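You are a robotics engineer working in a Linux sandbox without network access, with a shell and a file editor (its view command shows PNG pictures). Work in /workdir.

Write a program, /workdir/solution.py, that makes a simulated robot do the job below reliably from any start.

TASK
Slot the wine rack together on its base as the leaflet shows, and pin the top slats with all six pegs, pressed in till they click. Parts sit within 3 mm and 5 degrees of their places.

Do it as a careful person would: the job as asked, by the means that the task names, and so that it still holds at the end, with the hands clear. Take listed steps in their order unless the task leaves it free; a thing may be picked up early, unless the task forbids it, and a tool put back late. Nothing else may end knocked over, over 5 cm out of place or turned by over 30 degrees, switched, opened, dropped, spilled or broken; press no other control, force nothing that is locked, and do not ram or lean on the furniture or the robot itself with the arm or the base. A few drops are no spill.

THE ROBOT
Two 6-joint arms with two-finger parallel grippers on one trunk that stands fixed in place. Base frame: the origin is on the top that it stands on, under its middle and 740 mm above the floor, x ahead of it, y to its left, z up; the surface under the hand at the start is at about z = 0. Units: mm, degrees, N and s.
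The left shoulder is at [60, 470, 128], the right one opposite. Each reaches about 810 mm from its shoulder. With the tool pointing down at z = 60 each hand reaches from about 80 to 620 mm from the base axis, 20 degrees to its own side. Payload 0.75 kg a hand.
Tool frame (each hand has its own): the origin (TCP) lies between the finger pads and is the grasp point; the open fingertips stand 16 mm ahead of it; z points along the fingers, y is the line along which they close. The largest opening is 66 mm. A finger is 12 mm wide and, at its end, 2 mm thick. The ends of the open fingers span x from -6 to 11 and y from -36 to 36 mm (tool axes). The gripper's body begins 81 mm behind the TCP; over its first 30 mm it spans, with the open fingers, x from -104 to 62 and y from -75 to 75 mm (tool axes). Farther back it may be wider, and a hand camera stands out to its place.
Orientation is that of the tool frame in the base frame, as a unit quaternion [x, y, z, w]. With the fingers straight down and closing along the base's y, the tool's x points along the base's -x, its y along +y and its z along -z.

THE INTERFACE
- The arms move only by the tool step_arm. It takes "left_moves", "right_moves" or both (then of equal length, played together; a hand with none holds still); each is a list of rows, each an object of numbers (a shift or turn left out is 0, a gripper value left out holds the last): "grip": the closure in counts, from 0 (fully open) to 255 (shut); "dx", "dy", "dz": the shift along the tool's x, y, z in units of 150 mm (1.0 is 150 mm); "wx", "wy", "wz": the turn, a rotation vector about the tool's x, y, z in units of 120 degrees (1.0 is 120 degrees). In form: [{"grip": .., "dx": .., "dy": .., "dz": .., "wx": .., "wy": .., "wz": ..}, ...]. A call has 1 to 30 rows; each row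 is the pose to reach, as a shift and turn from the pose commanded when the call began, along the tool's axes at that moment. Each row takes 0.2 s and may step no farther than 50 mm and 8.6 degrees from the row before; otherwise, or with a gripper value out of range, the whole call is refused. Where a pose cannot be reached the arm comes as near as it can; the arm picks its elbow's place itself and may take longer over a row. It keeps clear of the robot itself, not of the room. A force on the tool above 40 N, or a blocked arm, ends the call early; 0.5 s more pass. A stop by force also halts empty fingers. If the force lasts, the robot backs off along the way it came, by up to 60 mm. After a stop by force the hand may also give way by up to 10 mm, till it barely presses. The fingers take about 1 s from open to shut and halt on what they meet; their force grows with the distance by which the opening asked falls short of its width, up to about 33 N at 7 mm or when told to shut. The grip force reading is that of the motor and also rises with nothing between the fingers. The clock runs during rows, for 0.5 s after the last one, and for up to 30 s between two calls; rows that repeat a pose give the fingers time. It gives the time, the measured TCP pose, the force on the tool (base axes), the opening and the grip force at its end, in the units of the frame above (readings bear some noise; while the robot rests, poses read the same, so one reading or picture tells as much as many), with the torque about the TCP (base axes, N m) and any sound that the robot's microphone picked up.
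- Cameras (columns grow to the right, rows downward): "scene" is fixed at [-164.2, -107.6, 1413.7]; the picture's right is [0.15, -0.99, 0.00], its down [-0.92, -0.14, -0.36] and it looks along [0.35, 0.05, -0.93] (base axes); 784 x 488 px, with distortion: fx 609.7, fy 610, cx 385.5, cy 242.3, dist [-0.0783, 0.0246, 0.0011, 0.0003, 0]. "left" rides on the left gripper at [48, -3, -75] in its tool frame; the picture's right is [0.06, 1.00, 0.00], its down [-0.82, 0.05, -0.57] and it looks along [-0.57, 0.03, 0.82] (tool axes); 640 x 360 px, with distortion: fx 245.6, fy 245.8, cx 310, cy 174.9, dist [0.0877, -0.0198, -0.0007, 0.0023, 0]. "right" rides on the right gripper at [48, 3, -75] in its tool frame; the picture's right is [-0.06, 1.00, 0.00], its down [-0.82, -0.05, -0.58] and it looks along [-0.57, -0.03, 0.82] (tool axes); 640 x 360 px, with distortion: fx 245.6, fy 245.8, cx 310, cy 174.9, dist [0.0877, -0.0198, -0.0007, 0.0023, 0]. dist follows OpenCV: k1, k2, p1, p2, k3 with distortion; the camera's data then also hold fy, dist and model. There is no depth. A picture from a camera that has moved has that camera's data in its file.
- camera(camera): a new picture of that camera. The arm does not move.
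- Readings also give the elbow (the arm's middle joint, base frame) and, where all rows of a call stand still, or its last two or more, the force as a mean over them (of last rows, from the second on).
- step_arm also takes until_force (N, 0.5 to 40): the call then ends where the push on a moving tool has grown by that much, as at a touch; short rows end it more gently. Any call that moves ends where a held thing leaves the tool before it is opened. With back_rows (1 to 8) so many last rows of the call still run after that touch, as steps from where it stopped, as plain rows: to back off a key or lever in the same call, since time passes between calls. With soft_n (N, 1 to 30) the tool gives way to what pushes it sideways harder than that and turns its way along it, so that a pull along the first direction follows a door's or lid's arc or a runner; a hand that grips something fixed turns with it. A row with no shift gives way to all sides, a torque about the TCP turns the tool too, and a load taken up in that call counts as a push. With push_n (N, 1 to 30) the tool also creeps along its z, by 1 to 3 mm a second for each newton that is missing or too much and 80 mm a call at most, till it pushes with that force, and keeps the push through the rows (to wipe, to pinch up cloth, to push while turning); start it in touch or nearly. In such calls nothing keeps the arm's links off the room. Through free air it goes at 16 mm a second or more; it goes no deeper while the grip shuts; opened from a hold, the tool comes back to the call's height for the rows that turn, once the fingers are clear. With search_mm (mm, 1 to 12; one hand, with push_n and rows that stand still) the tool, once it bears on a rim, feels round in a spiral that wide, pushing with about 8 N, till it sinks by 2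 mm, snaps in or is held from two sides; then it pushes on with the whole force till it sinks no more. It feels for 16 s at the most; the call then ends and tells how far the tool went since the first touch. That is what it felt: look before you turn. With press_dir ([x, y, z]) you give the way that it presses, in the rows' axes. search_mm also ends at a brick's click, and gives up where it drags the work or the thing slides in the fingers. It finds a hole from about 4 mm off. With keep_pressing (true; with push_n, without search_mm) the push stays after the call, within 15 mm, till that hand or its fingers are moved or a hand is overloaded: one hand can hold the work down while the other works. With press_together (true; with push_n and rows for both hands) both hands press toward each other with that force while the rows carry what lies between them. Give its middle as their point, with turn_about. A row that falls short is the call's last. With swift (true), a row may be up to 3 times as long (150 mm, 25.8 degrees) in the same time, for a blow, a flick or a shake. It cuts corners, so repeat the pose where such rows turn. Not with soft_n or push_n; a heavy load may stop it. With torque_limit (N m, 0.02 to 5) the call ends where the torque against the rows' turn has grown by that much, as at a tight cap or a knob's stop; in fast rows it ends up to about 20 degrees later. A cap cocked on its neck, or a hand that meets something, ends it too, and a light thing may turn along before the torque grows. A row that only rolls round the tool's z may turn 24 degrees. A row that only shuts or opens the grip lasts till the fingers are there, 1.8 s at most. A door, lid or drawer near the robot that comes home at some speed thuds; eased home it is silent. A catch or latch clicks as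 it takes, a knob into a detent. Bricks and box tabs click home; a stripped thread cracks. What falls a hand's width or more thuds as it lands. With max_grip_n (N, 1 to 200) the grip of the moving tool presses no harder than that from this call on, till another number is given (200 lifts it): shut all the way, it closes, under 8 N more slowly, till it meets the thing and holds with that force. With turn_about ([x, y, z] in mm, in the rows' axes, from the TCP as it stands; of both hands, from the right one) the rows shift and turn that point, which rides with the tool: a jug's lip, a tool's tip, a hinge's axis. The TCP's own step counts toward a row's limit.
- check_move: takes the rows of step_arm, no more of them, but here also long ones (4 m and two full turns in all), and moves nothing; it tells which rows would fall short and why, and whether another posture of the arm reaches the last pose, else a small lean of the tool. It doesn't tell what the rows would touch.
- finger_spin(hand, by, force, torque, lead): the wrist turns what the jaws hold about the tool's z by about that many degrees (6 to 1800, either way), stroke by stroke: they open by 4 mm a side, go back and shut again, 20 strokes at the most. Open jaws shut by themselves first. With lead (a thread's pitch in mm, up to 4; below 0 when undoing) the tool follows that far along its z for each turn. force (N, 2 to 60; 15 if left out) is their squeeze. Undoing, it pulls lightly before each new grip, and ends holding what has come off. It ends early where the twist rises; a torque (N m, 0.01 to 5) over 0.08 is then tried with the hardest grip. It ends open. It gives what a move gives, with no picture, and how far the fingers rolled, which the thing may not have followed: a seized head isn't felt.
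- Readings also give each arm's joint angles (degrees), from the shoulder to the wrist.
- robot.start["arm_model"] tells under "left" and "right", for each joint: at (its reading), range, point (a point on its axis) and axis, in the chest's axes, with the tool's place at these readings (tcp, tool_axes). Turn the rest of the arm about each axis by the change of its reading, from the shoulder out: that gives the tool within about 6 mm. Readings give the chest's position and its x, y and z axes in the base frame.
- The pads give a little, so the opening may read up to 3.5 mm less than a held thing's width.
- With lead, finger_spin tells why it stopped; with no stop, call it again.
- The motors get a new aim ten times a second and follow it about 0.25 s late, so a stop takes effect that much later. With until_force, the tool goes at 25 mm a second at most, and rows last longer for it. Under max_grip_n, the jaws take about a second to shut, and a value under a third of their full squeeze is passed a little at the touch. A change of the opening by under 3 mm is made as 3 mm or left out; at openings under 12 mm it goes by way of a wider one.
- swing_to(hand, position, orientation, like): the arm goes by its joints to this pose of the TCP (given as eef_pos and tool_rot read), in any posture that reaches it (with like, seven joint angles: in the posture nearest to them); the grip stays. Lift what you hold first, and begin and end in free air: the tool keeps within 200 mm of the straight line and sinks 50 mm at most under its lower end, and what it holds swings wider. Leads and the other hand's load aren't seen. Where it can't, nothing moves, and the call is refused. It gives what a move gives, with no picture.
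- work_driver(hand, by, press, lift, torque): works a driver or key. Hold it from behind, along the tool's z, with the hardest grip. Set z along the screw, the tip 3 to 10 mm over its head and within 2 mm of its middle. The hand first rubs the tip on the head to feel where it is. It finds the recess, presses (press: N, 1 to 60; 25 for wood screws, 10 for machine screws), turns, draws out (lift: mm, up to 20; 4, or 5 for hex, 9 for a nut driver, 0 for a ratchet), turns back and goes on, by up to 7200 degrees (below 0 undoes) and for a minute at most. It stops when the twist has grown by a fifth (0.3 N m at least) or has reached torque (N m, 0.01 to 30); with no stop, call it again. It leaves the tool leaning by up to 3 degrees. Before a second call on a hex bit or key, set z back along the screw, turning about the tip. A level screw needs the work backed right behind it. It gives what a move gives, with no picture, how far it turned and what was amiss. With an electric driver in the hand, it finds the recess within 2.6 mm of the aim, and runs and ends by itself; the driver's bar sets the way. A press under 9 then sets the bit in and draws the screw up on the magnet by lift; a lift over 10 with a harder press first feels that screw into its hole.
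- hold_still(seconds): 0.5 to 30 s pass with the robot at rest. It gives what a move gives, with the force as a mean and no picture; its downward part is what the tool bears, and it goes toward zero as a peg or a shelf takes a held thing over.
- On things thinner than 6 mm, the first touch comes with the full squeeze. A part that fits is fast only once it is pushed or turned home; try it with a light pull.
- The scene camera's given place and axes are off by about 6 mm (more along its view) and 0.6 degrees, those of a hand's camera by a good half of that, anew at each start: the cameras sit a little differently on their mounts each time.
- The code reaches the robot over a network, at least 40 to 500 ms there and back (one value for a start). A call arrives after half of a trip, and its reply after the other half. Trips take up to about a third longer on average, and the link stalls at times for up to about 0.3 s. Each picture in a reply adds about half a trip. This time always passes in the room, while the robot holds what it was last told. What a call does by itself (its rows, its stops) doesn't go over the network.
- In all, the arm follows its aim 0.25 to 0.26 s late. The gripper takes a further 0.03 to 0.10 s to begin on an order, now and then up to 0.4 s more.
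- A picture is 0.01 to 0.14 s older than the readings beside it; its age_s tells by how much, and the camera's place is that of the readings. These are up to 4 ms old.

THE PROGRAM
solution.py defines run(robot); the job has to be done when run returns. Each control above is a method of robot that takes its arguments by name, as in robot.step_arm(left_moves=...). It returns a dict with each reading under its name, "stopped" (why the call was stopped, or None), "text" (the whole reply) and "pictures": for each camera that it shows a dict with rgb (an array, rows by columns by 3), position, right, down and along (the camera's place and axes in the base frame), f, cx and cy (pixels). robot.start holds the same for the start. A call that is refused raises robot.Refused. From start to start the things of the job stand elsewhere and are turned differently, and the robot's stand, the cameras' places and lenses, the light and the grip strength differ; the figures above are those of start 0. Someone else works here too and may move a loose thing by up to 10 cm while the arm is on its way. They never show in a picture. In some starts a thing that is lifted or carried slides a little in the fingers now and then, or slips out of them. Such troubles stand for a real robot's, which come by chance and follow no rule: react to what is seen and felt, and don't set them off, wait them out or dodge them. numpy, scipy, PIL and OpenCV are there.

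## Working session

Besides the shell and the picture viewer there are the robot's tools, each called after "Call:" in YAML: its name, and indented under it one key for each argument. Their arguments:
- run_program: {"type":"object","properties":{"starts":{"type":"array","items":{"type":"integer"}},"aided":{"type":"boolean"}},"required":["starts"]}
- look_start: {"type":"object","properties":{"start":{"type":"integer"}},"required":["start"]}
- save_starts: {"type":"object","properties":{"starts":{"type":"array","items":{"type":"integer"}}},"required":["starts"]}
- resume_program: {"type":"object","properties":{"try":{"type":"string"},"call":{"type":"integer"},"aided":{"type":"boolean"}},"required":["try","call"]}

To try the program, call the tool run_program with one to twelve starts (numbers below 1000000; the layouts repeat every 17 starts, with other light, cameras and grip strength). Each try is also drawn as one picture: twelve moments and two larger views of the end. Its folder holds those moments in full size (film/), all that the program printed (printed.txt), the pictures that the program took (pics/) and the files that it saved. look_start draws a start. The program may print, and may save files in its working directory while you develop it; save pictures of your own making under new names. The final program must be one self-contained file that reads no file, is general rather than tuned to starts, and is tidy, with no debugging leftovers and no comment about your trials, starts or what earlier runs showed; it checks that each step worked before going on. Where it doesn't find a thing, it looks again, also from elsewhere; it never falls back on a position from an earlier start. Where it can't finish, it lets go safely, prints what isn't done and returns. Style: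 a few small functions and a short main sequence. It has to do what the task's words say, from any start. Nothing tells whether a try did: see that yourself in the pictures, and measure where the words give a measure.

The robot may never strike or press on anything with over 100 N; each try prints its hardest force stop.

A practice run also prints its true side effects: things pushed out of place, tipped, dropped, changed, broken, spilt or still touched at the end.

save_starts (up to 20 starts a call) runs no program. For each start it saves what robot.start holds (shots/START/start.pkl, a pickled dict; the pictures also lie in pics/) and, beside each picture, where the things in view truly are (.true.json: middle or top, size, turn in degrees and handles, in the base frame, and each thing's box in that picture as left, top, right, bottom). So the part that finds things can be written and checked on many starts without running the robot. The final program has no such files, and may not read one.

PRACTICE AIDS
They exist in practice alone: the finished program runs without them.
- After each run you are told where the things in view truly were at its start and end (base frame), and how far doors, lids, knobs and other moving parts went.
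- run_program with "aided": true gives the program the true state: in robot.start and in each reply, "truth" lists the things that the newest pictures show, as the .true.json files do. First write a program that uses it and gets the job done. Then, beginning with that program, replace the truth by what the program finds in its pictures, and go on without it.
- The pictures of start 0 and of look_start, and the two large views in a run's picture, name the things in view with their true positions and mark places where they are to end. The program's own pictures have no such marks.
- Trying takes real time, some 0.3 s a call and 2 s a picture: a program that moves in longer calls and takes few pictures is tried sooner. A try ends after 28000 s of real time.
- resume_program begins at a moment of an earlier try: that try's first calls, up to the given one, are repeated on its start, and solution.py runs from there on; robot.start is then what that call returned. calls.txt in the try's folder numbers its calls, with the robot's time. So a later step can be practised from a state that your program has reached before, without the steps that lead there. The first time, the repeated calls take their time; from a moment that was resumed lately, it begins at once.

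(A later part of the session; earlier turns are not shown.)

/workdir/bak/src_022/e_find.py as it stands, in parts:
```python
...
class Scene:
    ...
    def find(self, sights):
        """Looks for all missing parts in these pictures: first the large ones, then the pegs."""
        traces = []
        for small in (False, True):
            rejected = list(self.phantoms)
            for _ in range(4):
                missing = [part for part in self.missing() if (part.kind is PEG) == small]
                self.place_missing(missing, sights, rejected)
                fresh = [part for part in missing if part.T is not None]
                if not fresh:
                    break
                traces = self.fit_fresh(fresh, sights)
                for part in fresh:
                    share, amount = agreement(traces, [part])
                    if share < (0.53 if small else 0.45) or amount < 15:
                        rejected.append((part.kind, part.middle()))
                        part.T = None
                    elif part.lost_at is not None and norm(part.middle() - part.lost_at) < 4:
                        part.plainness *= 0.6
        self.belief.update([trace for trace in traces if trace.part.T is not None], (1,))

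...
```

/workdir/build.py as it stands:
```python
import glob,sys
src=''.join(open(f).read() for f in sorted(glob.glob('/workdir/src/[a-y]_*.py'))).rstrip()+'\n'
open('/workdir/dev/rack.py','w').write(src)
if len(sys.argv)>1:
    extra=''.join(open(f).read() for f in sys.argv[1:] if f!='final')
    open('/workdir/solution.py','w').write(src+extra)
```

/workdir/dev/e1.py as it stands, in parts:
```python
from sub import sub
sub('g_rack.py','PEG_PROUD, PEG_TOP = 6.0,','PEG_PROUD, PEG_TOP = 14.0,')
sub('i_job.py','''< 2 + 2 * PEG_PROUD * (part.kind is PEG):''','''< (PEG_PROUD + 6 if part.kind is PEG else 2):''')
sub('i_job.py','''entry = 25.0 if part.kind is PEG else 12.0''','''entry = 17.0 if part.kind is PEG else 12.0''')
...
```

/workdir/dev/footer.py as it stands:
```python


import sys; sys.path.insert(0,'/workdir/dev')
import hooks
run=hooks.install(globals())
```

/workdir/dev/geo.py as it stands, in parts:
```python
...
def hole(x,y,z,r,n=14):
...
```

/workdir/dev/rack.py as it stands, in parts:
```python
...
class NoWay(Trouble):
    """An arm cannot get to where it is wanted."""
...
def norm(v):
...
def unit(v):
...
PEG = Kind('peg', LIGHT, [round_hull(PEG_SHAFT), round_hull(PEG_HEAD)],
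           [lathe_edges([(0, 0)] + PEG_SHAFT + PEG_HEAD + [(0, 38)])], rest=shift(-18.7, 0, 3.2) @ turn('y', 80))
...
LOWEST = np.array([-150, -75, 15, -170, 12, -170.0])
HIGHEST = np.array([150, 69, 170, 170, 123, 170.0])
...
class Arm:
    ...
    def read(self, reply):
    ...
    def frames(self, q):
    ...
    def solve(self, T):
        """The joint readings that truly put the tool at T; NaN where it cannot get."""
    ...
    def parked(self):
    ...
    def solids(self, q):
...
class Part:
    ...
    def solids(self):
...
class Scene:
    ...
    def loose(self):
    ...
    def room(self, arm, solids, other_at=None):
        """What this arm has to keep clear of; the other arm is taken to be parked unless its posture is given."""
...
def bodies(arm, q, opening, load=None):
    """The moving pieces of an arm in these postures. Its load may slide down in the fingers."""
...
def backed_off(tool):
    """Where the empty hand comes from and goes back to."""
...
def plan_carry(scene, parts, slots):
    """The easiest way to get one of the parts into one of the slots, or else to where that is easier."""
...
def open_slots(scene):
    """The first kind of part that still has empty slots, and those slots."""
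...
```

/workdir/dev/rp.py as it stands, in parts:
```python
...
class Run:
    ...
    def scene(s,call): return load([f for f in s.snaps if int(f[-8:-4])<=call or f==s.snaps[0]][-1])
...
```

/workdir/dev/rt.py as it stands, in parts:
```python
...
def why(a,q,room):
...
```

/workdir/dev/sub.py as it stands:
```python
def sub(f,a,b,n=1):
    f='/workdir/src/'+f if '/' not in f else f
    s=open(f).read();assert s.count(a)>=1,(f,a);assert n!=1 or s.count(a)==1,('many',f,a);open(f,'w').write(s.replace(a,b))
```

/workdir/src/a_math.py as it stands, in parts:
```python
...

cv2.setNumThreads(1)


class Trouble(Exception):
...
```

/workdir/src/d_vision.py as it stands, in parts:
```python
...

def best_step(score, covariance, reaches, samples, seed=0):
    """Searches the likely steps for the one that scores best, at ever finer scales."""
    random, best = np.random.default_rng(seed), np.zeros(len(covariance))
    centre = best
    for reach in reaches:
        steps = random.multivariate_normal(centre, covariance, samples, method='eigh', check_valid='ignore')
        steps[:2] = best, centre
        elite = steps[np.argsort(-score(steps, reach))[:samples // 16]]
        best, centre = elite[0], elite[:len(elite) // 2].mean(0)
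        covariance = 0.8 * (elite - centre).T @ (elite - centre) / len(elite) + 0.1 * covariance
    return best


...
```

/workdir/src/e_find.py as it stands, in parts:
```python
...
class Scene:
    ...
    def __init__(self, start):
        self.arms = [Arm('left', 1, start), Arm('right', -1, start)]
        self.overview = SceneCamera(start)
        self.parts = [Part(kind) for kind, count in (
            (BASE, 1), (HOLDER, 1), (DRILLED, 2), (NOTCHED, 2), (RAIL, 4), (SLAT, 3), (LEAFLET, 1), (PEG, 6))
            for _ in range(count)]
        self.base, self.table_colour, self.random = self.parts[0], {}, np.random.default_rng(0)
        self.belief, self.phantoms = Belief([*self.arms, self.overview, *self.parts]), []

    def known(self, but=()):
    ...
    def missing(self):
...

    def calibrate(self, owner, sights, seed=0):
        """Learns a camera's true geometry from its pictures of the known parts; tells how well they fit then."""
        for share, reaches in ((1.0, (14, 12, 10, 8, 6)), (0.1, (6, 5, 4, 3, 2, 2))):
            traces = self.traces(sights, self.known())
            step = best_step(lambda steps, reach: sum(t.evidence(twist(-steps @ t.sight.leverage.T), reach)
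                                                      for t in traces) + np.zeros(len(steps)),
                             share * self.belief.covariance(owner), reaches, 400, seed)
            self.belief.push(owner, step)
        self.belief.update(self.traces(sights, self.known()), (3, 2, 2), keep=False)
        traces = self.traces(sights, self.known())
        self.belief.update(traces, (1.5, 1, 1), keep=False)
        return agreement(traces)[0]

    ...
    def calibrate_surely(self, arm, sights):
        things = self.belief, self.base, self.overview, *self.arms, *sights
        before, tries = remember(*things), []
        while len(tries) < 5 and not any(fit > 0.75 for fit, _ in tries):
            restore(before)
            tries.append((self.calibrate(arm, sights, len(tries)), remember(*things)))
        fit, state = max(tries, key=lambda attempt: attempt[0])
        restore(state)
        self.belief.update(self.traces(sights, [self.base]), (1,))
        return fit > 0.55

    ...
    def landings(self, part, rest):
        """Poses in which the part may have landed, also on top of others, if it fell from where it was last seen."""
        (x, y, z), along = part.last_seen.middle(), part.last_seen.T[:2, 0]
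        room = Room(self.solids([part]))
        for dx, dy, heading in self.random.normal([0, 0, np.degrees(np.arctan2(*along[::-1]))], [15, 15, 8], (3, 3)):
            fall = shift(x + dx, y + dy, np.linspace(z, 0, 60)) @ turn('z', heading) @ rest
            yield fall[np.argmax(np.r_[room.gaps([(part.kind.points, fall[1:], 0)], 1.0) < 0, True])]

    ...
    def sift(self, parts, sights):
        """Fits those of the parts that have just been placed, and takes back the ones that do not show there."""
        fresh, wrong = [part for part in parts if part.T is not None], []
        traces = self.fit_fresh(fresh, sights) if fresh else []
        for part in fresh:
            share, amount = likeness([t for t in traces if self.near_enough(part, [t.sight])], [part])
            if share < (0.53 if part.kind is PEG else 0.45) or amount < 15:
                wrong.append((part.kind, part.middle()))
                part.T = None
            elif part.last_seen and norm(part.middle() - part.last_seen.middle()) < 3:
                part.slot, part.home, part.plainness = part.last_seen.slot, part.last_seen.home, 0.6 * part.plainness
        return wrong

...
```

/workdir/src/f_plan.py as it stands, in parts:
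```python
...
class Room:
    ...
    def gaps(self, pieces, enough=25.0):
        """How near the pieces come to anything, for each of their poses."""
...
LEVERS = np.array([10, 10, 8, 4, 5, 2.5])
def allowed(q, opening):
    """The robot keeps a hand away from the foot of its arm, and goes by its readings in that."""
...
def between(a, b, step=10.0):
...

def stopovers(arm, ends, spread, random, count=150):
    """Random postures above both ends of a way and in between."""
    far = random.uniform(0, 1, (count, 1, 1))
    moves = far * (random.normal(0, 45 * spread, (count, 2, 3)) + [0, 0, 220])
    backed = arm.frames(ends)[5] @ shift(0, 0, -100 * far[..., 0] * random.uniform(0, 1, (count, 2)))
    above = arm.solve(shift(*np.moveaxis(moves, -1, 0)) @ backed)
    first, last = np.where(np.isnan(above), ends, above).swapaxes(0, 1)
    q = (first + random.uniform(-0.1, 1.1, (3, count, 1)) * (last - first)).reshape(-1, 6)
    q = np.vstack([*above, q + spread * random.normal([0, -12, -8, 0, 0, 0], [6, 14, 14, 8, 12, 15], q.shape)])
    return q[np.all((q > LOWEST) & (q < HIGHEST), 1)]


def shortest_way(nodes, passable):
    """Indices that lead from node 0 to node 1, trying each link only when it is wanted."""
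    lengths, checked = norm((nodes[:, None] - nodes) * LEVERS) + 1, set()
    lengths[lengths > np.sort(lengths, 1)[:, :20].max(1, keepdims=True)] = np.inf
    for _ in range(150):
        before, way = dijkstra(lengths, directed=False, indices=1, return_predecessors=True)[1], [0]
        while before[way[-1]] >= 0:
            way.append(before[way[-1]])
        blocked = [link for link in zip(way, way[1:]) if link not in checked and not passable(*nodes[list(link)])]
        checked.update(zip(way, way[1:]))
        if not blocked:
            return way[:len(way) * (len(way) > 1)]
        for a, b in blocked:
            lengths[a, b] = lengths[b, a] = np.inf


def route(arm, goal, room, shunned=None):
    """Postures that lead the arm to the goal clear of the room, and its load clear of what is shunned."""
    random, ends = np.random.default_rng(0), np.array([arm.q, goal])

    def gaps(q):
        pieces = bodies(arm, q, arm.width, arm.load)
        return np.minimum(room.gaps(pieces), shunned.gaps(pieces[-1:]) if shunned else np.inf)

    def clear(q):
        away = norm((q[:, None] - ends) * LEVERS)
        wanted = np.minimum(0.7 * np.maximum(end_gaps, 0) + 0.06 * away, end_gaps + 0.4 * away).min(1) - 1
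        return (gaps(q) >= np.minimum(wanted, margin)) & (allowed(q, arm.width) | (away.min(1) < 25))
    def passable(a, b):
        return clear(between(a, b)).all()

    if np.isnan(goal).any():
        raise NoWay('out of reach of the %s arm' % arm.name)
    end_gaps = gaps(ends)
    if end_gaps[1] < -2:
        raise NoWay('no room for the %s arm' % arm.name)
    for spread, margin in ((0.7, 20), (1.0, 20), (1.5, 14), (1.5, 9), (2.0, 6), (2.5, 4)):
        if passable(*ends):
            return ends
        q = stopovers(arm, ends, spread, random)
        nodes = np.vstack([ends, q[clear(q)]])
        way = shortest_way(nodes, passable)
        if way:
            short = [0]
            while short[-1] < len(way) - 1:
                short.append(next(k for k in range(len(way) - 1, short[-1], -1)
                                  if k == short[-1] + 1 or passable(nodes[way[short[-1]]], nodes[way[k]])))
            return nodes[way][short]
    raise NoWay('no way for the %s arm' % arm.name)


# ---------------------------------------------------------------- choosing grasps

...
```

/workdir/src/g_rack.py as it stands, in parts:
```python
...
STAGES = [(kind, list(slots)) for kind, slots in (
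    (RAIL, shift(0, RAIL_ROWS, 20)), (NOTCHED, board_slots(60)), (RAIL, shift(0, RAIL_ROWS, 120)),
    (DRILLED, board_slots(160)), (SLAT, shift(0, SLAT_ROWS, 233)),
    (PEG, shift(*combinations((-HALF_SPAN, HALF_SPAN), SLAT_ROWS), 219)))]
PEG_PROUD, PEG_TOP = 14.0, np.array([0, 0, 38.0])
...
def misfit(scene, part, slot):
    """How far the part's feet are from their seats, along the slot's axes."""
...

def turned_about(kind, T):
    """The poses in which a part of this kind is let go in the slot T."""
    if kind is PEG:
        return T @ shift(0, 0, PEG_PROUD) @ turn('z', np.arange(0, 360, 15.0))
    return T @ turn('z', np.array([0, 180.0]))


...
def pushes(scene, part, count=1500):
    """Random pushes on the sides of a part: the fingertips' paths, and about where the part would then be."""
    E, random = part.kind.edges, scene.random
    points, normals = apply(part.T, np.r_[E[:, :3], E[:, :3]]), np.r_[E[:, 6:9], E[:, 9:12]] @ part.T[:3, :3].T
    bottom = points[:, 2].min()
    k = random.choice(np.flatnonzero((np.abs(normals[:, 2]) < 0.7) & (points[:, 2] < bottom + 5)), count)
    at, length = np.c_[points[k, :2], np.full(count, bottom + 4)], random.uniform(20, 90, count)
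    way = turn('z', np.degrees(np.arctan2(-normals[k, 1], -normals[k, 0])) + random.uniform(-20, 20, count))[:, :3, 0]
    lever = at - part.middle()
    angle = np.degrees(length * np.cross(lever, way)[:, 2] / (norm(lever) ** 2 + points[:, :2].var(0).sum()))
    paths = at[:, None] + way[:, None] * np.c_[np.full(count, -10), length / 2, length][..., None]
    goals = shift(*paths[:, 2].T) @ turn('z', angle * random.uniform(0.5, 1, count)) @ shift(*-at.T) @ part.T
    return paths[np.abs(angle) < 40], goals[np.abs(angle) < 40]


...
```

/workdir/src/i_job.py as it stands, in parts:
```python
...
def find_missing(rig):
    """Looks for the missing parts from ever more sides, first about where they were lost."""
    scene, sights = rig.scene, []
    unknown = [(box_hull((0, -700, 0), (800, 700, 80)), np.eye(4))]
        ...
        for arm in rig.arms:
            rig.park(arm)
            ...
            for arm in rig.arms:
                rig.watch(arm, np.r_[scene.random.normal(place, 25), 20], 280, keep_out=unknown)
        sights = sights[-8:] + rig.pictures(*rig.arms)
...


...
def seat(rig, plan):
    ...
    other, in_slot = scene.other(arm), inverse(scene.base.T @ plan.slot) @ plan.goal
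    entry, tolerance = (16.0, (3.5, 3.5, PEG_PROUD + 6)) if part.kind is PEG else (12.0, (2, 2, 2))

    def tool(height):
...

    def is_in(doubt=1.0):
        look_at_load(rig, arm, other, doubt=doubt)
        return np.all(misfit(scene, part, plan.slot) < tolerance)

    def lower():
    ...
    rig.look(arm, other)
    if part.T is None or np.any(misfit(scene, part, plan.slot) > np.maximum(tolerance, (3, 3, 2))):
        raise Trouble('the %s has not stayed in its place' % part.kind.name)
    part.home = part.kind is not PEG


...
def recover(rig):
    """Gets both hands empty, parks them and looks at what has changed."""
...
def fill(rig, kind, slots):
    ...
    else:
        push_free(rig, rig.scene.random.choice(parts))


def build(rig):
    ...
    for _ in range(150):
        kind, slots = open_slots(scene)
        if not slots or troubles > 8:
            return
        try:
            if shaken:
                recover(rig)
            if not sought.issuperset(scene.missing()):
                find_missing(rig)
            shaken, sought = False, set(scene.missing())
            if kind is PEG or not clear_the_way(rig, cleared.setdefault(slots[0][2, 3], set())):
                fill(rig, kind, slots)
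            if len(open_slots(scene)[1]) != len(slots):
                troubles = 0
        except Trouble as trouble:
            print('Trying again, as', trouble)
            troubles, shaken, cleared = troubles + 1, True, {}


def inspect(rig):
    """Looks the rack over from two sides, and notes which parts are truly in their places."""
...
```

```bash
cd /workdir; ./e <<'E'
from sub import sub
sub('f_plan.py', '''def shortest_way(''', '''def way_out(arm, start, gaps, random):
    """Postures that lead from the start, by short steps, up and away to where there is more room."""
    way = [start]
    for _ in range(20):
        near = np.clip(way[-1] + 20 * unit(random.normal(size=(50, 6))) / LEVERS, LOWEST, HIGHEST)
        moved = arm.frames(near)[5][:, :3, 3] - arm.frames(start)[5][:3, 3]
        way.append(near[np.argmax(gaps(near) + 0.15 * norm(moved) + 0.1 * moved[:, 2])])
    return np.array(way[1:])


def shortest_way(''')
sub('f_plan.py', """    for spread, margin in ((0.7, 20), (1.0, 20), (1.5, 14), (1.5, 9), (2.0, 6), (2.5, 4)):
        if passable(*ends):
            return ends
        q = stopovers(arm, ends, spread, random)
""", """    if passable(*ends):
        return ends
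    for spread, margin in ((0.7, 20), (1.0, 20), (1.3, 14), (1.6, 9), (2.0, 5)):
        exits = [way_out(arm, end, gaps, random) for end in ends] if spread > 0.7 else ends[:, None]
        q = np.vstack([*exits, stopovers(arm, np.array([way[-1] for way in exits]), spread, random)])
""")
sub('f_plan.py', """    random, ends = np.random.default_rng(0), np.array([arm.q, goal])
""", """    random, ends, margin = np.random.default_rng(0), np.array([arm.q, goal]), 20
""")
E
cd dev; python3 rt.py 027_start6 810 | grep -v "^    "; python3 rt.py 027_start4 274
```

```text
left [136.2 -50.2   6.5] [-78.4  20.8  95.3  -8.8  44.5  16.3] [ -4.2 -27.5 100.6  -4.3 104.   54.6] None 3.3s [10.  10.1  3.3 -0.6  4.9 10.4 10.4 10.4 10.4 10.4] [-0.01, -0.34, -0.94]
right [136.2 -50.2   6.5] [81.6 38.8 64.8 -3.7 96.5 -5.6] [  4.2 -27.5 100.6   4.3 104.  -54.6] 4 3.6s [ 6.8  8.1  2.3 -2.9  2.5] [-0.01, -0.34, -0.94]
left [136.2 -50.2   6.5] [ -78.2   20.    97.1   -9.    43.6 -163.3] [ -4.2 -27.5 100.6  -4.3 104.   54.6] None 3.4s [ 6.8  8.1  2.3 -2.9  2.5 10.7 10.7 10.7 10.7 10.7 10.7] [-0.01, -0.34, -0.94]
[[  1.   -0.1   0.  343.9]
 [  0.1   1.    0.   11.2]
 [ -0.   -0.    1.   -0. ]
 [  0.    0.    0.    1. ]]
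left [336.3  80.6  83.6] [-22.4  34.6 115.1 -95.8  86.4  55.2] [ -4.2 -27.5 100.6  -4.3 104.   54.6] 4 0.2s [ 6.5  6.5 25.  25.  25.  25.  25.  25.  25.  25.  25. ] [-0.24, -0.97, 0.0]
    [[(6.5, 0, 16), (6.5, 1, 16)], [(28.7, 0, 16), (42.8, 3, 20)], [(69.6, 0, 16), (71.6, 3, 20)], [(93.5, 3, 16), (123.5, 0, 16)], [(153.5, 3, 16), (157.3, 6, 5)], [(158.7, 6, 5), (182.0, 7, 5)]]
left [336.3  80.6  83.6] [ -26.9   30.3  126.1 -119.2   78.    65. ] [ -4.2 -27.5 100.6  -4.3 104.   54.6] 3 0.9s [ 6.5  6.5 24.5 25.  25.  25.  25.  25.  25.  25.  25. ] [0.11, -0.99, 0.0]
    [[(6.5, 0, 16), (6.5, 1, 16)], [(24.5, 0, 16), (26.2, 3, 20)], [(68.4, 3, 20), (69.3, 0, 16)], [(93.5, 3, 16), (121.4, 9, 16)], [(152.5, 6, 5), (153.5, 3, 16)], [(165.3, 6, 5), (184.3, 7, 5)]]
left [336.3  80.6  83.6] [-22.4  34.6 115.1 -95.8  86.4  55.2] [ -4.2 -27.5 100.6  -4.3 104.   54.6] 4 0.1s [ 6.5  6.5 25.  25.  25.  25.  25.  25.  25.  25.  25. ] [-0.24, -0.97, 0.0]
    [[(6.5, 0, 16), (6.5, 1, 16)], [(28.7, 0, 16), (42.8, 3, 20)], [(69.6, 0, 16), (71.6, 3, 20)], [(93.5, 3, 16), (123.5, 0, 16)], [(153.5, 3, 16), (157.3, 6, 5)], [(158.7, 6, 5), (182.0, 7, 5)]]
[[  0.1  -1.    0.  359.1]
 [  1.    0.1  -0.    0.5]
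 [  0.    0.    1.   -0.1]
 [  0.    0.    0.    1. ]]
```

```bash
cd /workdir/dev; cat > t40.py <<'E'
from rt import *
r=Run('027_start6');S=r.scene(810);kind,slots=open_slots(S)
for a in S.arms: a.q=a.parked();a.load=None
p=plan_carry(S,[p for p in S.loose() if p.kind is kind],slots);a=p.arm;a.width=p.opening
goal=a.solve(backed_off(p.part.T@p.tool));room=S.room(a,S.solids())
gaps=lambda q:room.gaps(bodies(a,q,a.width))
for seed in range(3):
    w=way_out(a,goal,gaps,np.random.default_rng(seed))
    print(gaps(w));print(a.frames(w)[5][::3,:3,3].round().tolist(),why(a,w[-1],room))
print(a.frames(goal)[5])
E
python3 t40.py
```

```text
[10.4  9.7  9.   7.2  4.3  5.4  5.4  4.9  8.2 16.7 22.9 25.  25.  25.  25.  25.  25.  25.  25.  25. ]
[[140.0, -40.0, 85.0], [140.0, -75.0, 132.0], [139.0, -104.0, 170.0], [150.0, -127.0, 233.0], [167.0, -128.0, 285.0], [177.0, -124.0, 358.0], [169.0, -121.0, 437.0]] [(25.9, 3, 4), (39.9, 9, 4)]
[ 8.6  9.   8.8  9.  11.7  8.5  9.2  9.1 10.  11.1 11.9 10.4 11.1 14.5 18.5 22.9 25.  25.  25.  25. ]
[[141.0, -38.0, 80.0], [135.0, -60.0, 122.0], [136.0, -74.0, 136.0], [134.0, -91.0, 157.0], [122.0, -108.0, 201.0], [132.0, -123.0, 267.0], [146.0, -124.0, 337.0]] [(37.5, 3, 4), (42.8, 9, 4)]
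[10.6 11.8  9.6  9.3  9.1  5.2  4.7  7.4  7.4  8.2 13.5 24.8 25.  25.  25.  25.  23.7 25.  25.  25. ]
[[138.0, -37.0, 77.0], [146.0, -78.0, 118.0], [139.0, -99.0, 162.0], [146.0, -119.0, 208.0], [167.0, -116.0, 271.0], [168.0, -124.0, 344.0], [176.0, -114.0, 420.0]] [(30.3, 3, 4), (43.5, 9, 4)]
[[  0.    1.   -0.  137.2]
 [  0.9  -0.   -0.3 -23.4]
 [ -0.3  -0.   -0.9  67.5]
 [  0.    0.    0.    1. ]]
```

```bash
cd /workdir; ./e <<'E'
import re
s=open('/workdir/src/f_plan.py').read()
a=s.index('def route(');b=s.index('# ---------------------------------------------------------------- choosing grasps')
s=s[:a]+'''def cut_corners(way, passable):
    kept = [0]
    while kept[-1] < len(way) - 1:
        kept.append(next(k for k in range(len(way) - 1, kept[-1], -1)
                         if k == kept[-1] + 1 or passable(way[kept[-1]], way[k])))
    return way[kept]


def route(arm, goal, room, shunned=None):
    """Postures that lead the arm to the goal clear of the room, and its load clear of what is shunned.
    Less room is asked for near the two ends and near the ways out from them."""
    random, ends = np.random.default_rng(0), np.array([arm.q, goal])

    def gaps(q):
        pieces = bodies(arm, q, arm.width, arm.load)
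        return np.minimum(room.gaps(pieces), shunned.gaps(pieces[-1:]) if shunned else np.inf)

    def clear(q):
        away = norm((q[:, None] - tight) * LEVERS)
        wanted = np.minimum(0.7 * np.maximum(tight_gaps, 0) + 0.06 * away, tight_gaps + 0.4 * away).min(1)
        return (gaps(q) >= wanted.clip(max=21) - 1) & (allowed(q, arm.width) | (away[:, :2].min(1) < 25))

    def passable(a, b):
        return clear(between(a, b)).all()

    if np.isnan(goal).any():
        raise NoWay('out of reach of the %s arm' % arm.name)
    tight, tight_gaps, outlets = ends, gaps(ends), ends
    if tight_gaps[1] < -2:
        raise NoWay('no room for the %s arm' % arm.name)
    if passable(*ends):
        return ends
    for spread in (0.7, 1.0, 1.0, 1.5, 2.0):
        q = stopovers(arm, outlets, spread, random)
        nodes = np.vstack([tight, q[clear(q)]])
        way = shortest_way(nodes, passable)
        if way:
            return cut_corners(nodes[way], passable)
        exits = np.array([way_out(arm, end, gaps, random) for end in ends])
        outlets, exits = exits[:, -1], exits.reshape(-1, 6)
        tight = np.vstack([ends, exits[gaps(exits) > min(4, gaps(ends).min())]])
        tight_gaps = gaps(tight)
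    raise NoWay('no way for the %s arm' % arm.name)


'''+s[b:]
s=s.replace("0.15 * norm(moved) + 0.1 * moved[:, 2]","0.12 * norm(moved) + 0.06 * moved[:, 2]")
open('/workdir/src/f_plan.py','w').write(s)
E
cd dev; python3 rt.py 027_start6 810 | grep -v "^    "; cat p3.py
```

```text
left [136.2 -50.2   6.5] [-78.4  20.8  95.3  -8.8  44.5  16.3] [ -4.2 -27.5 100.6  -4.3 104.   54.6] 4 1.6s [10.  10.1  3.3 -0.6  4.9 10.4 10.4 10.4 10.4 10.4] [-0.01, -0.34, -0.94]
right [136.2 -50.2   6.5] [81.6 38.8 64.8 -3.7 96.5 -5.6] [  4.2 -27.5 100.6   4.3 104.  -54.6] None 2.4s [ 6.8  8.1  2.3 -2.9  2.5] [-0.01, -0.34, -0.94]
left [136.2 -50.2   6.5] [ -78.2   20.    97.1   -9.    43.6 -163.3] [ -4.2 -27.5 100.6  -4.3 104.   54.6] 5 0.4s [ 6.8  8.1  2.3 -2.9  2.5 10.7 10.7 10.7 10.7 10.7 10.7] [-0.01, -0.34, -0.94]
[[  1.   -0.1   0.  343.9]
 [  0.1   1.    0.   11.2]
 [ -0.   -0.    1.   -0. ]
 [  0.    0.    0.    1. ]]
import p1,rack
from p1 import *
orig=rack.route;sw=rack.shortest_way;LOG=[]
def sw2(nodes,passable):
    n=[0]
    def p(a,b): n[0]+=1;return passable(a,b)
    r=sw(nodes,p);LOG.append((len(nodes),n[0],r is None));return r
rack.shortest_way=sw2
def route(arm,goal,room):
    LOG.clear()
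    try: return orig(arm,goal,room)
    except Trouble:
        e=np.array([arm.q,goal]);print('\nNOROUTE',e[0],e[1],room.gaps(bodies(arm,e,arm.width)),arm.frames(e)[5][:,:3,3].ravel(),LOG);raise
exec(open('p1.py').read().replace('from rack import *',''))
```

```bash
cd /workdir; ./e <<'E'
from sub import sub
sub('a_math.py', "cv2.setNumThreads(1)\n", "cv2.setNumThreads(1)\nRANDOM = np.random.default_rng(0)\n")
sub('d_vision.py', """def best_step(score, covariance, reaches, samples, seed=0):""", """def best_step(score, covariance, reaches, samples):""")
sub('d_vision.py', """    random, best = np.random.default_rng(seed), np.zeros(len(covariance))
    centre = best
""", """    best = centre = np.zeros(len(covariance))
""")
sub('d_vision.py', "random.multivariate_normal", "RANDOM.multivariate_normal")
sub('e_find.py', "self.base, self.table_colour, self.random = self.parts[0], {}, np.random.default_rng(0)", "self.base, self.table_colour = self.parts[0], {}")
sub('e_find.py', "def calibrate(self, owner, sights, seed=0):", "def calibrate(self, owner, sights):")
sub('e_find.py', "reaches, 400, seed)", "reaches, 400)")
sub('e_find.py', "self.calibrate(arm, sights, len(tries))", "self.calibrate(arm, sights)")
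sub('e_find.py', "self.random.normal", "RANDOM.normal")
import re
for f in ('f_plan.py','g_rack.py','i_job.py'):
    s=open('/workdir/src/'+f).read()
    s=s.replace("spread, random, count=150","spread, count=150").replace("start, gaps, random)","start, gaps)").replace("spread, random)","spread)").replace("end, gaps, random)","end, gaps)")
    s=s.replace("    random, ends = np.random.default_rng(0), np.array([arm.q, goal])","    ends = np.array([arm.q, goal])").replace("    E, random = part.kind.edges, scene.random\n","    E = part.kind.edges\n")
    s=s.replace("rig.scene.random.","RANDOM.").replace("scene.random.","RANDOM.")
    s=re.sub(r"(?<![\w.])random\.(?=uniform|normal|choice)","RANDOM.",s)
    open('/workdir/src/'+f,'w').write(s)
E
grep -n "random" src/*.py; for f in runs/0{18,19,20,21,22,23,24,25,26,27}_*/log.txt; do awk -v f=$f '/CARRY/{c=$0; d=0; t=""} /DROP/{d=1} /travel|straight/{t=$0} /not in the hand|left the/{ if(!d){print f; print "   " c; print "   " t; print "   " $0; w=1} } /find /{if(w){print "   " $0; w=0}}' $f; done 2>/dev/null | sed 's/  */ /g; s/\[ /[/g' | cut -c1-130
```

```text
src/a_math.py:15:RANDOM = np.random.default_rng(0)
runs/018_start40/log.txt
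 [840 1382s] CARRY left p18 [512.8 768.6 6.5] -> [349. 327.1 6.5] relay cost 11.3 lean 40/40 at [-9. 11.8 21.1] cpu 113
 [847 1399s] straight l d [-1.6 24.3 -41.3] err [0. 0.4 0.2] [-0.1 -0.1 0.3] F [-4.8 -2.3 1.7] CONTACT
 [848 1400s] PRINT Trying again: the peg is not in the hand
 [854 1407s] find p18?
runs/018_start40/log.txt
 [954 1597s] CARRY left p18 [511. 768.8 6.5] -> [366.6 332.2 6.5] relay cost 11.2 lean 40/40 at [-9. 11.8 21.1] cpu 157
 [963 1616s] straight l d [0.9 -0.7 1.7] err [0.2 0.4 0.8] [0.1 0.1 0.1] F [-0.8 0.8 -2.7] CONTACT
 [964 1618s] PRINT Trying again: the peg is not in the hand
 [970 1625s] find p18?
runs/018_start45/log.txt
 [152 292s] CARRY left n2 [257.1 -168.5 38. ] -> [336.8 172. 97.9] slot cost 3.3 lean 30/30 at [-2.8 -0. 60.6] cpu 44
 [161 313s] straight l d [0. 0. 30.] err [1.2 -1. 5.1] [-0.4 -0.4 0.2] F [-2.8 7.7 -2.5] 
 [161 313s] PRINT Trying again: the notched board is not in the hand
 [167 322s] find n2?
runs/022_start52/log.txt
 [112 221s] CARRY left r7 [431.9 399. 28. ] -> [311. 134.1 47.8] slot cost 2.3 lean 0/0 at [-3.2 -0. 39. ] cpu 25
 [119 233s] straight l d [0. 0. 30.] err [-0.3 -0.2 -1.4] [0.1 -0. 0.3] F [1.7 -0.1 -3.9] 
 [120 236s] STOP stopped in row 6 (left hand): the held thing left the tool; the commanded pose is now the measured one clock: 235
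runs/022_start52/log.txt
 [112 221s] CARRY left r7 [431.9 399. 28. ] -> [311. 134.1 47.8] slot cost 2.3 lean 0/0 at [-3.2 -0. 39. ] cpu 25
 [119 233s] straight l d [0. 0. 30.] err [-0.3 -0.2 -1.4] [0.1 -0. 0.3] F [1.7 -0.1 -3.9] 
 [120 236s] TEXT ['stopped in row 6 (left hand): the held thing left the tool; the commanded pose is now the measured one']
runs/022_start52/log.txt
 [112 221s] CARRY left r7 [431.9 399. 28. ] -> [311. 134.1 47.8] slot cost 2.3 lean 0/0 at [-3.2 -0. 39. ] cpu 25
 [119 233s] straight l d [0. 0. 30.] err [-0.3 -0.2 -1.4] [0.1 -0. 0.3] F [1.7 -0.1 -3.9] 
 [120 236s] PRINT Trying again, as the arm was stopped: stopped in row 6 (left hand): the held thing left the tool; the commanded 
 [128 243s] find r7?
runs/022_start56/log.txt
 [69 127s] CARRY right p18 [616.5 42.6 6.4] -> [399.3 -409.3 6.5] relay cost 12.7 lean 50/50 at [-14.8 -1.9 6.9] cpu 26
 [76 138s] straight r d [0. 0. 30.] err [-0. 0.1 -1.4] [-0. 0.1 0.2] F [0.2 -0.1 -3.9] 
 [77 141s] STOP stopped in row 10 (right hand): the held thing left the tool; the commanded pose is now the measured one clock: 14
runs/022_start56/log.txt
 [69 127s] CARRY right p18 [616.5 42.6 6.4] -> [399.3 -409.3 6.5] relay cost 12.7 lean 50/50 at [-14.8 -1.9 6.9] cpu 26
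 [76 138s] straight r d [0. 0. 30.] err [-0. 0.1 -1.4] [-0. 0.1 0.2] F [0.2 -0.1 -3.9] 
 [77 141s] TEXT ['stopped in row 10 (right hand): the held thing left the tool; the commanded pose is now the measured one']
runs/022_start56/log.txt
 [69 127s] CARRY right p18 [616.5 42.6 6.4] -> [399.3 -409.3 6.5] relay cost 12.7 lean 50/50 at [-14.8 -1.9 6.9] cpu 26
 [76 138s] straight r d [0. 0. 30.] err [-0. 0.1 -1.4] [-0. 0.1 0.2] F [0.2 -0.1 -3.9] 
 [77 141s] PRINT Trying again, as the arm was stopped: stopped in row 10 (right hand): the held thing left the tool; the commanded
 [85 150s] find p18[683 -33]
runs/022_start56/log.txt
 [358 582s] CARRY right s10 [530.2 -368.1 6. ] -> [170.6 -97.1 6. ] relay cost 8.9 lean 0/0 at [-3.2 -0. 18. ] cpu 43
 [367 602s] straight r d [0. 0. 30.] err [-0.5 -0.3 -3.6] [0.2 0.5 -0. ] F [0. -0.7 -3.6] 
 [368 605s] STOP stopped in row 5 (right hand): the held thing left the tool; the commanded pose is now the measured one clock: 60
runs/022_start56/log.txt
 [358 582s] CARRY right s10 [530.2 -368.1 6. ] -> [170.6 -97.1 6. ] relay cost 8.9 lean 0/0 at [-3.2 -0. 18. ] cpu 43
 [367 602s] straight r d [0. 0. 30.] err [-0.5 -0.3 -3.6] [0.2 0.5 -0. ] F [0. -0.7 -3.6] 
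 [368 605s] TEXT ['stopped in row 5 (right hand): the held thing left the tool; the commanded pose is now the measured one']
runs/022_start56/log.txt
 [358 582s] CARRY right s10 [530.2 -368.1 6. ] -> [170.6 -97.1 6. ] relay cost 8.9 lean 0/0 at [-3.2 -0. 18. ] cpu 43
 [367 602s] straight r d [0. 0. 30.] err [-0.5 -0.3 -3.6] [0.2 0.5 -0. ] F [0. -0.7 -3.6] 
 [368 605s] PRINT Trying again, as the arm was stopped: stopped in row 5 (right hand): the held thing left the tool; the commanded
 [376 613s] find s10[523 -354]
runs/022_start57/log.txt
 [328 625s] CARRY right s11 [365.3 -397.2 6. ] -> [351. -47.7 238.9] slot cost 3.4 lean 20/20 at [8.5 0. 18.1] cpu 43
 [338 645s] straight r d [0. 0. 30.] err [-1.3 0.2 -2.1] [0. 0.6 0.2] F [-0.2 0. -4.2] 
 [340 654s] STOP stopped in row 15 (right hand): the held thing left the tool; the commanded pose is now the measured one clock: 6
runs/022_start57/log.txt
 [328 625s] CARRY right s11 [365.3 -397.2 6. ] -> [351. -47.7 238.9] slot cost 3.4 lean 20/20 at [8.5 0. 18.1] cpu 43
 [338 645s] straight r d [0. 0. 30.] err [-1.3 0.2 -2.1] [0. 0.6 0.2] F [-0.2 0. -4.2] 
 [340 654s] TEXT ['heard: thud', 'stopped in row 15 (right hand): the held thing left the tool; the commanded pose is now the meas
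runs/022_start57/log.txt
 [328 625s] CARRY right s11 [365.3 -397.2 6. ] -> [351. -47.7 238.9] slot cost 3.4 lean 20/20 at [8.5 0. 18.1] cpu 43
 [338 645s] straight r d [0. 0. 30.] err [-1.3 0.2 -2.1] [0. 0.6 0.2] F [-0.2 0. -4.2] 
 [340 654s] PRINT Trying again, as the arm was stopped: stopped in row 15 (right hand): the held thing left the tool; the commande
 [349 665s] find s11[399 -102] p19?
runs/027_start4/log.txt
 [140 221s] CARRY left r9 [382.9 271.2 28. ] -> [416.7 -3.4 47.9] slot cost 2.6 lean 20/20 at [-3. -0. 27.1] cpu 24
 [148 234s] straight l d [-1.8 -13.1 -46.5] err [0.9 -0.2 -0.8] [-0.1 -0. -0.3] F [1.8 -1. 2.1] CONTACT
 [150 238s] STOP stopped in row 8 (left hand): the held thing left the tool; the commanded pose is now the measured one clock: 238
runs/027_start4/log.txt
 [140 221s] CARRY left r9 [382.9 271.2 28. ] -> [416.7 -3.4 47.9] slot cost 2.6 lean 20/20 at [-3. -0. 27.1] cpu 24
 [148 234s] straight l d [-1.8 -13.1 -46.5] err [0.9 -0.2 -0.8] [-0.1 -0. -0.3] F [1.8 -1. 2.1] CONTACT
 [150 238s] TEXT ['stopped in row 8 (left hand): the held thing left the tool; the commanded pose is now the measured one']
runs/027_start4/log.txt
 [140 221s] CARRY left r9 [382.9 271.2 28. ] -> [416.7 -3.4 47.9] slot cost 2.6 lean 20/20 at [-3. -0. 27.1] cpu 24
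 [148 234s] straight l d [-1.8 -13.1 -46.5] err [0.9 -0.2 -0.8] [-0.1 -0. -0.3] F [1.8 -1. 2.1] CONTACT
 [150 238s] PRINT Trying again, as the arm was stopped: stopped in row 8 (left hand): the held thing left the tool; the commanded 
 [161 245s] find r9[381 268]
runs/027_start5/log.txt
 [40 55s] CARRY left p14 [565.9 86. 6.5] -> [192. 18.8 6.5] relay cost 11.9 lean 45/45 at [-12.7 8.3 21.7] cpu 21
 [45 82s] straight l d [25.7 -8.2 -38.5] err [-0.3 0.4 -0.4] [-0.1 0.2 0.1] F [-3. 3.5 1.7] CONTACT
 [46 84s] PRINT Trying again, as the peg is not in the hand
 [58 94s] find p14?
runs/027_start7/log.txt
 [137 235s] CARRY right n3 [303.2 -150.9 83.3] -> [118.6 73.2 38. ] relay cost 12.0 lean 16/75 at [75.5 10.2 82.2] cpu 28
 [148 260s] straight r d [-4.4 2. -17.1] err [4.1 -1.7 17.2] [-1.9 -0.7 -0.1] F [0.2 -6.8 20.5] CONTACT
 [149 262s] PRINT Trying again, as the notched board is not in the hand
 [160 271s] find n3[323 -150]
runs/027_start9/log.txt
 [536 890s] CARRY right s11 [269.4 -315.5 6. ] -> [303.4 68.7 238.9] slot cost 4.0 lean 40/40 at [12.7 0. 16.2] cpu 82
 [541 904s] straight r d [-1.6 -0.5 -1.1] err [1. 0.1 0.2] [-0. 0.1 0.1] F [2.1 0.8 1.8] CONTACT
 [543 908s] STOP stopped in row 7 (right hand): the held thing left the tool; the commanded pose is now the measured one clock: 90
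runs/027_start9/log.txt
 [536 890s] CARRY right s11 [269.4 -315.5 6. ] -> [303.4 68.7 238.9] slot cost 4.0 lean 40/40 at [12.7 0. 16.2] cpu 82
 [541 904s] straight r d [-1.6 -0.5 -1.1] err [1. 0.1 0.2] [-0. 0.1 0.1] F [2.1 0.8 1.8] CONTACT
 [543 908s] TEXT ['stopped in row 7 (right hand): the held thing left the tool; the commanded pose is now the measured one']
runs/027_start9/log.txt
 [536 890s] CARRY right s11 [269.4 -315.5 6. ] -> [303.4 68.7 238.9] slot cost 4.0 lean 40/40 at [12.7 0. 16.2] cpu 82
 [541 904s] straight r d [-1.6 -0.5 -1.1] err [1. 0.1 0.2] [-0. 0.1 0.1] F [2.1 0.8 1.8] CONTACT
 [543 908s] PRINT Trying again, as the arm was stopped: stopped in row 7 (right hand): the held thing left the tool; the commanded
 [555 917s] find s11[268 -316]
runs/027_start9/log.txt
 [555 917s] CARRY left s12 [335.7 123.1 239. ] -> [303.5 68.7 238.9] slot cost 4.1 lean 9/30 at [24.8 0. 20.6] cpu 88
 [560 932s] straight l d [-1.1 0.4 -1.2] err [0.1 -0.1 0.4] [-0.2 -0.1 0.1] F [4.8 -7.5 3.4] CONTACT
 [561 933s] PRINT Trying again, as the slat is not in the hand
 [572 942s] find s12[340 115]
```

```bash
cd /workdir; ./e <<'E'
from sub import sub
sub('e_find.py', """                part.slot, part.home, part.plainness = part.last_seen.slot, part.last_seen.home, 0.6 * part.plainness
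""", """                part.plainness *= 0.6
""")
sub('g_rack.py', '''def turned_about(''', '''def sits_in(scene, part, slot, within=3.0):
    """Tells whether the part is in the slot; a peg only has to stand in its hole."""
    tolerance = (3.5, 3.5, PEG_PROUD + 6) if part.kind is PEG else (within, within, 2)
    return part.T is not None and np.all(misfit(scene, part, slot) < tolerance)


def claim_slots(scene):
    """Notes the parts that turn out to sit in a slot."""
    for kind, slots in STAGES:
        for part in [part for part in scene.loose() if part.kind is kind]:
            for slot in slots:
                if sits_in(scene, part, slot) and not any(p.slot is slot for p in scene.known([part])):
                    part.slot, part.home = slot, kind is not PEG


def turned_about(''')
sub('i_job.py', """    entry, tolerance = (16.0, (3.5, 3.5, PEG_PROUD + 6)) if part.kind is PEG else (12.0, (2, 2, 2))
""", """    entry = 16.0 if part.kind is PEG else 12.0
""")
sub('i_job.py', "        return np.all(misfit(scene, part, plan.slot) < tolerance)\n", "        return sits_in(scene, part, plan.slot, 2.0)\n")
sub('i_job.py', "    if part.T is None or np.any(misfit(scene, part, plan.slot) > np.maximum(tolerance, (3, 3, 2))):\n", "    if not sits_in(scene, part, plan.slot):\n")
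sub('i_job.py', """        kind, slots = open_slots(scene)
        if not slots or troubles > 8:
            return
        try:
            if shaken:
                recover(rig)
            if not sought.issuperset(scene.missing()):
                find_missing(rig)
            shaken, sought = False, set(scene.missing())
""", """        try:
            if shaken:
                recover(rig)
            if not sought.issuperset(scene.missing()):
                find_missing(rig)
            shaken, sought = False, set(scene.missing())
            claim_slots(scene)
            kind, slots = open_slots(scene)
            if not slots:
                return
""")
sub('i_job.py', """            troubles, shaken, cleared = troubles + 1, True, {}
""", """            troubles, shaken, cleared = troubles + 1, True, {}
            if troubles > 8:
                return
""")
E
cd dev; for k in 6; do timeout 500 python3 p3.py $k 2>&1 | tail -30 | cut -c1-200; done
```

```text
6: *Rp>8/5 Lr2/10 Lr3/20 Rn4/10 Rn4/30 Lr3/10 Lr8/30 Rd3/20 Rd5/40 Ls4/30 Rs4/30 Rs7/30 Rp3/50 Rp3/60 Rp4/70 Rp5/30 Rp>9/5 Rp3/55 Rp>9/15 Lp3/60 23s
```

```bash
cd /workdir; echo '{"overlays":false,"misses":4}' > dev/cfg.json; python3 build.py dev/footer.py; mkdir -p bak/src_028; cp src/* bak/src_028/; df -h /workdir | tail -1; du -sh runs
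```

```text
/dev/vda        252G  6.3G   75G   8% /
4.7G	runs
```

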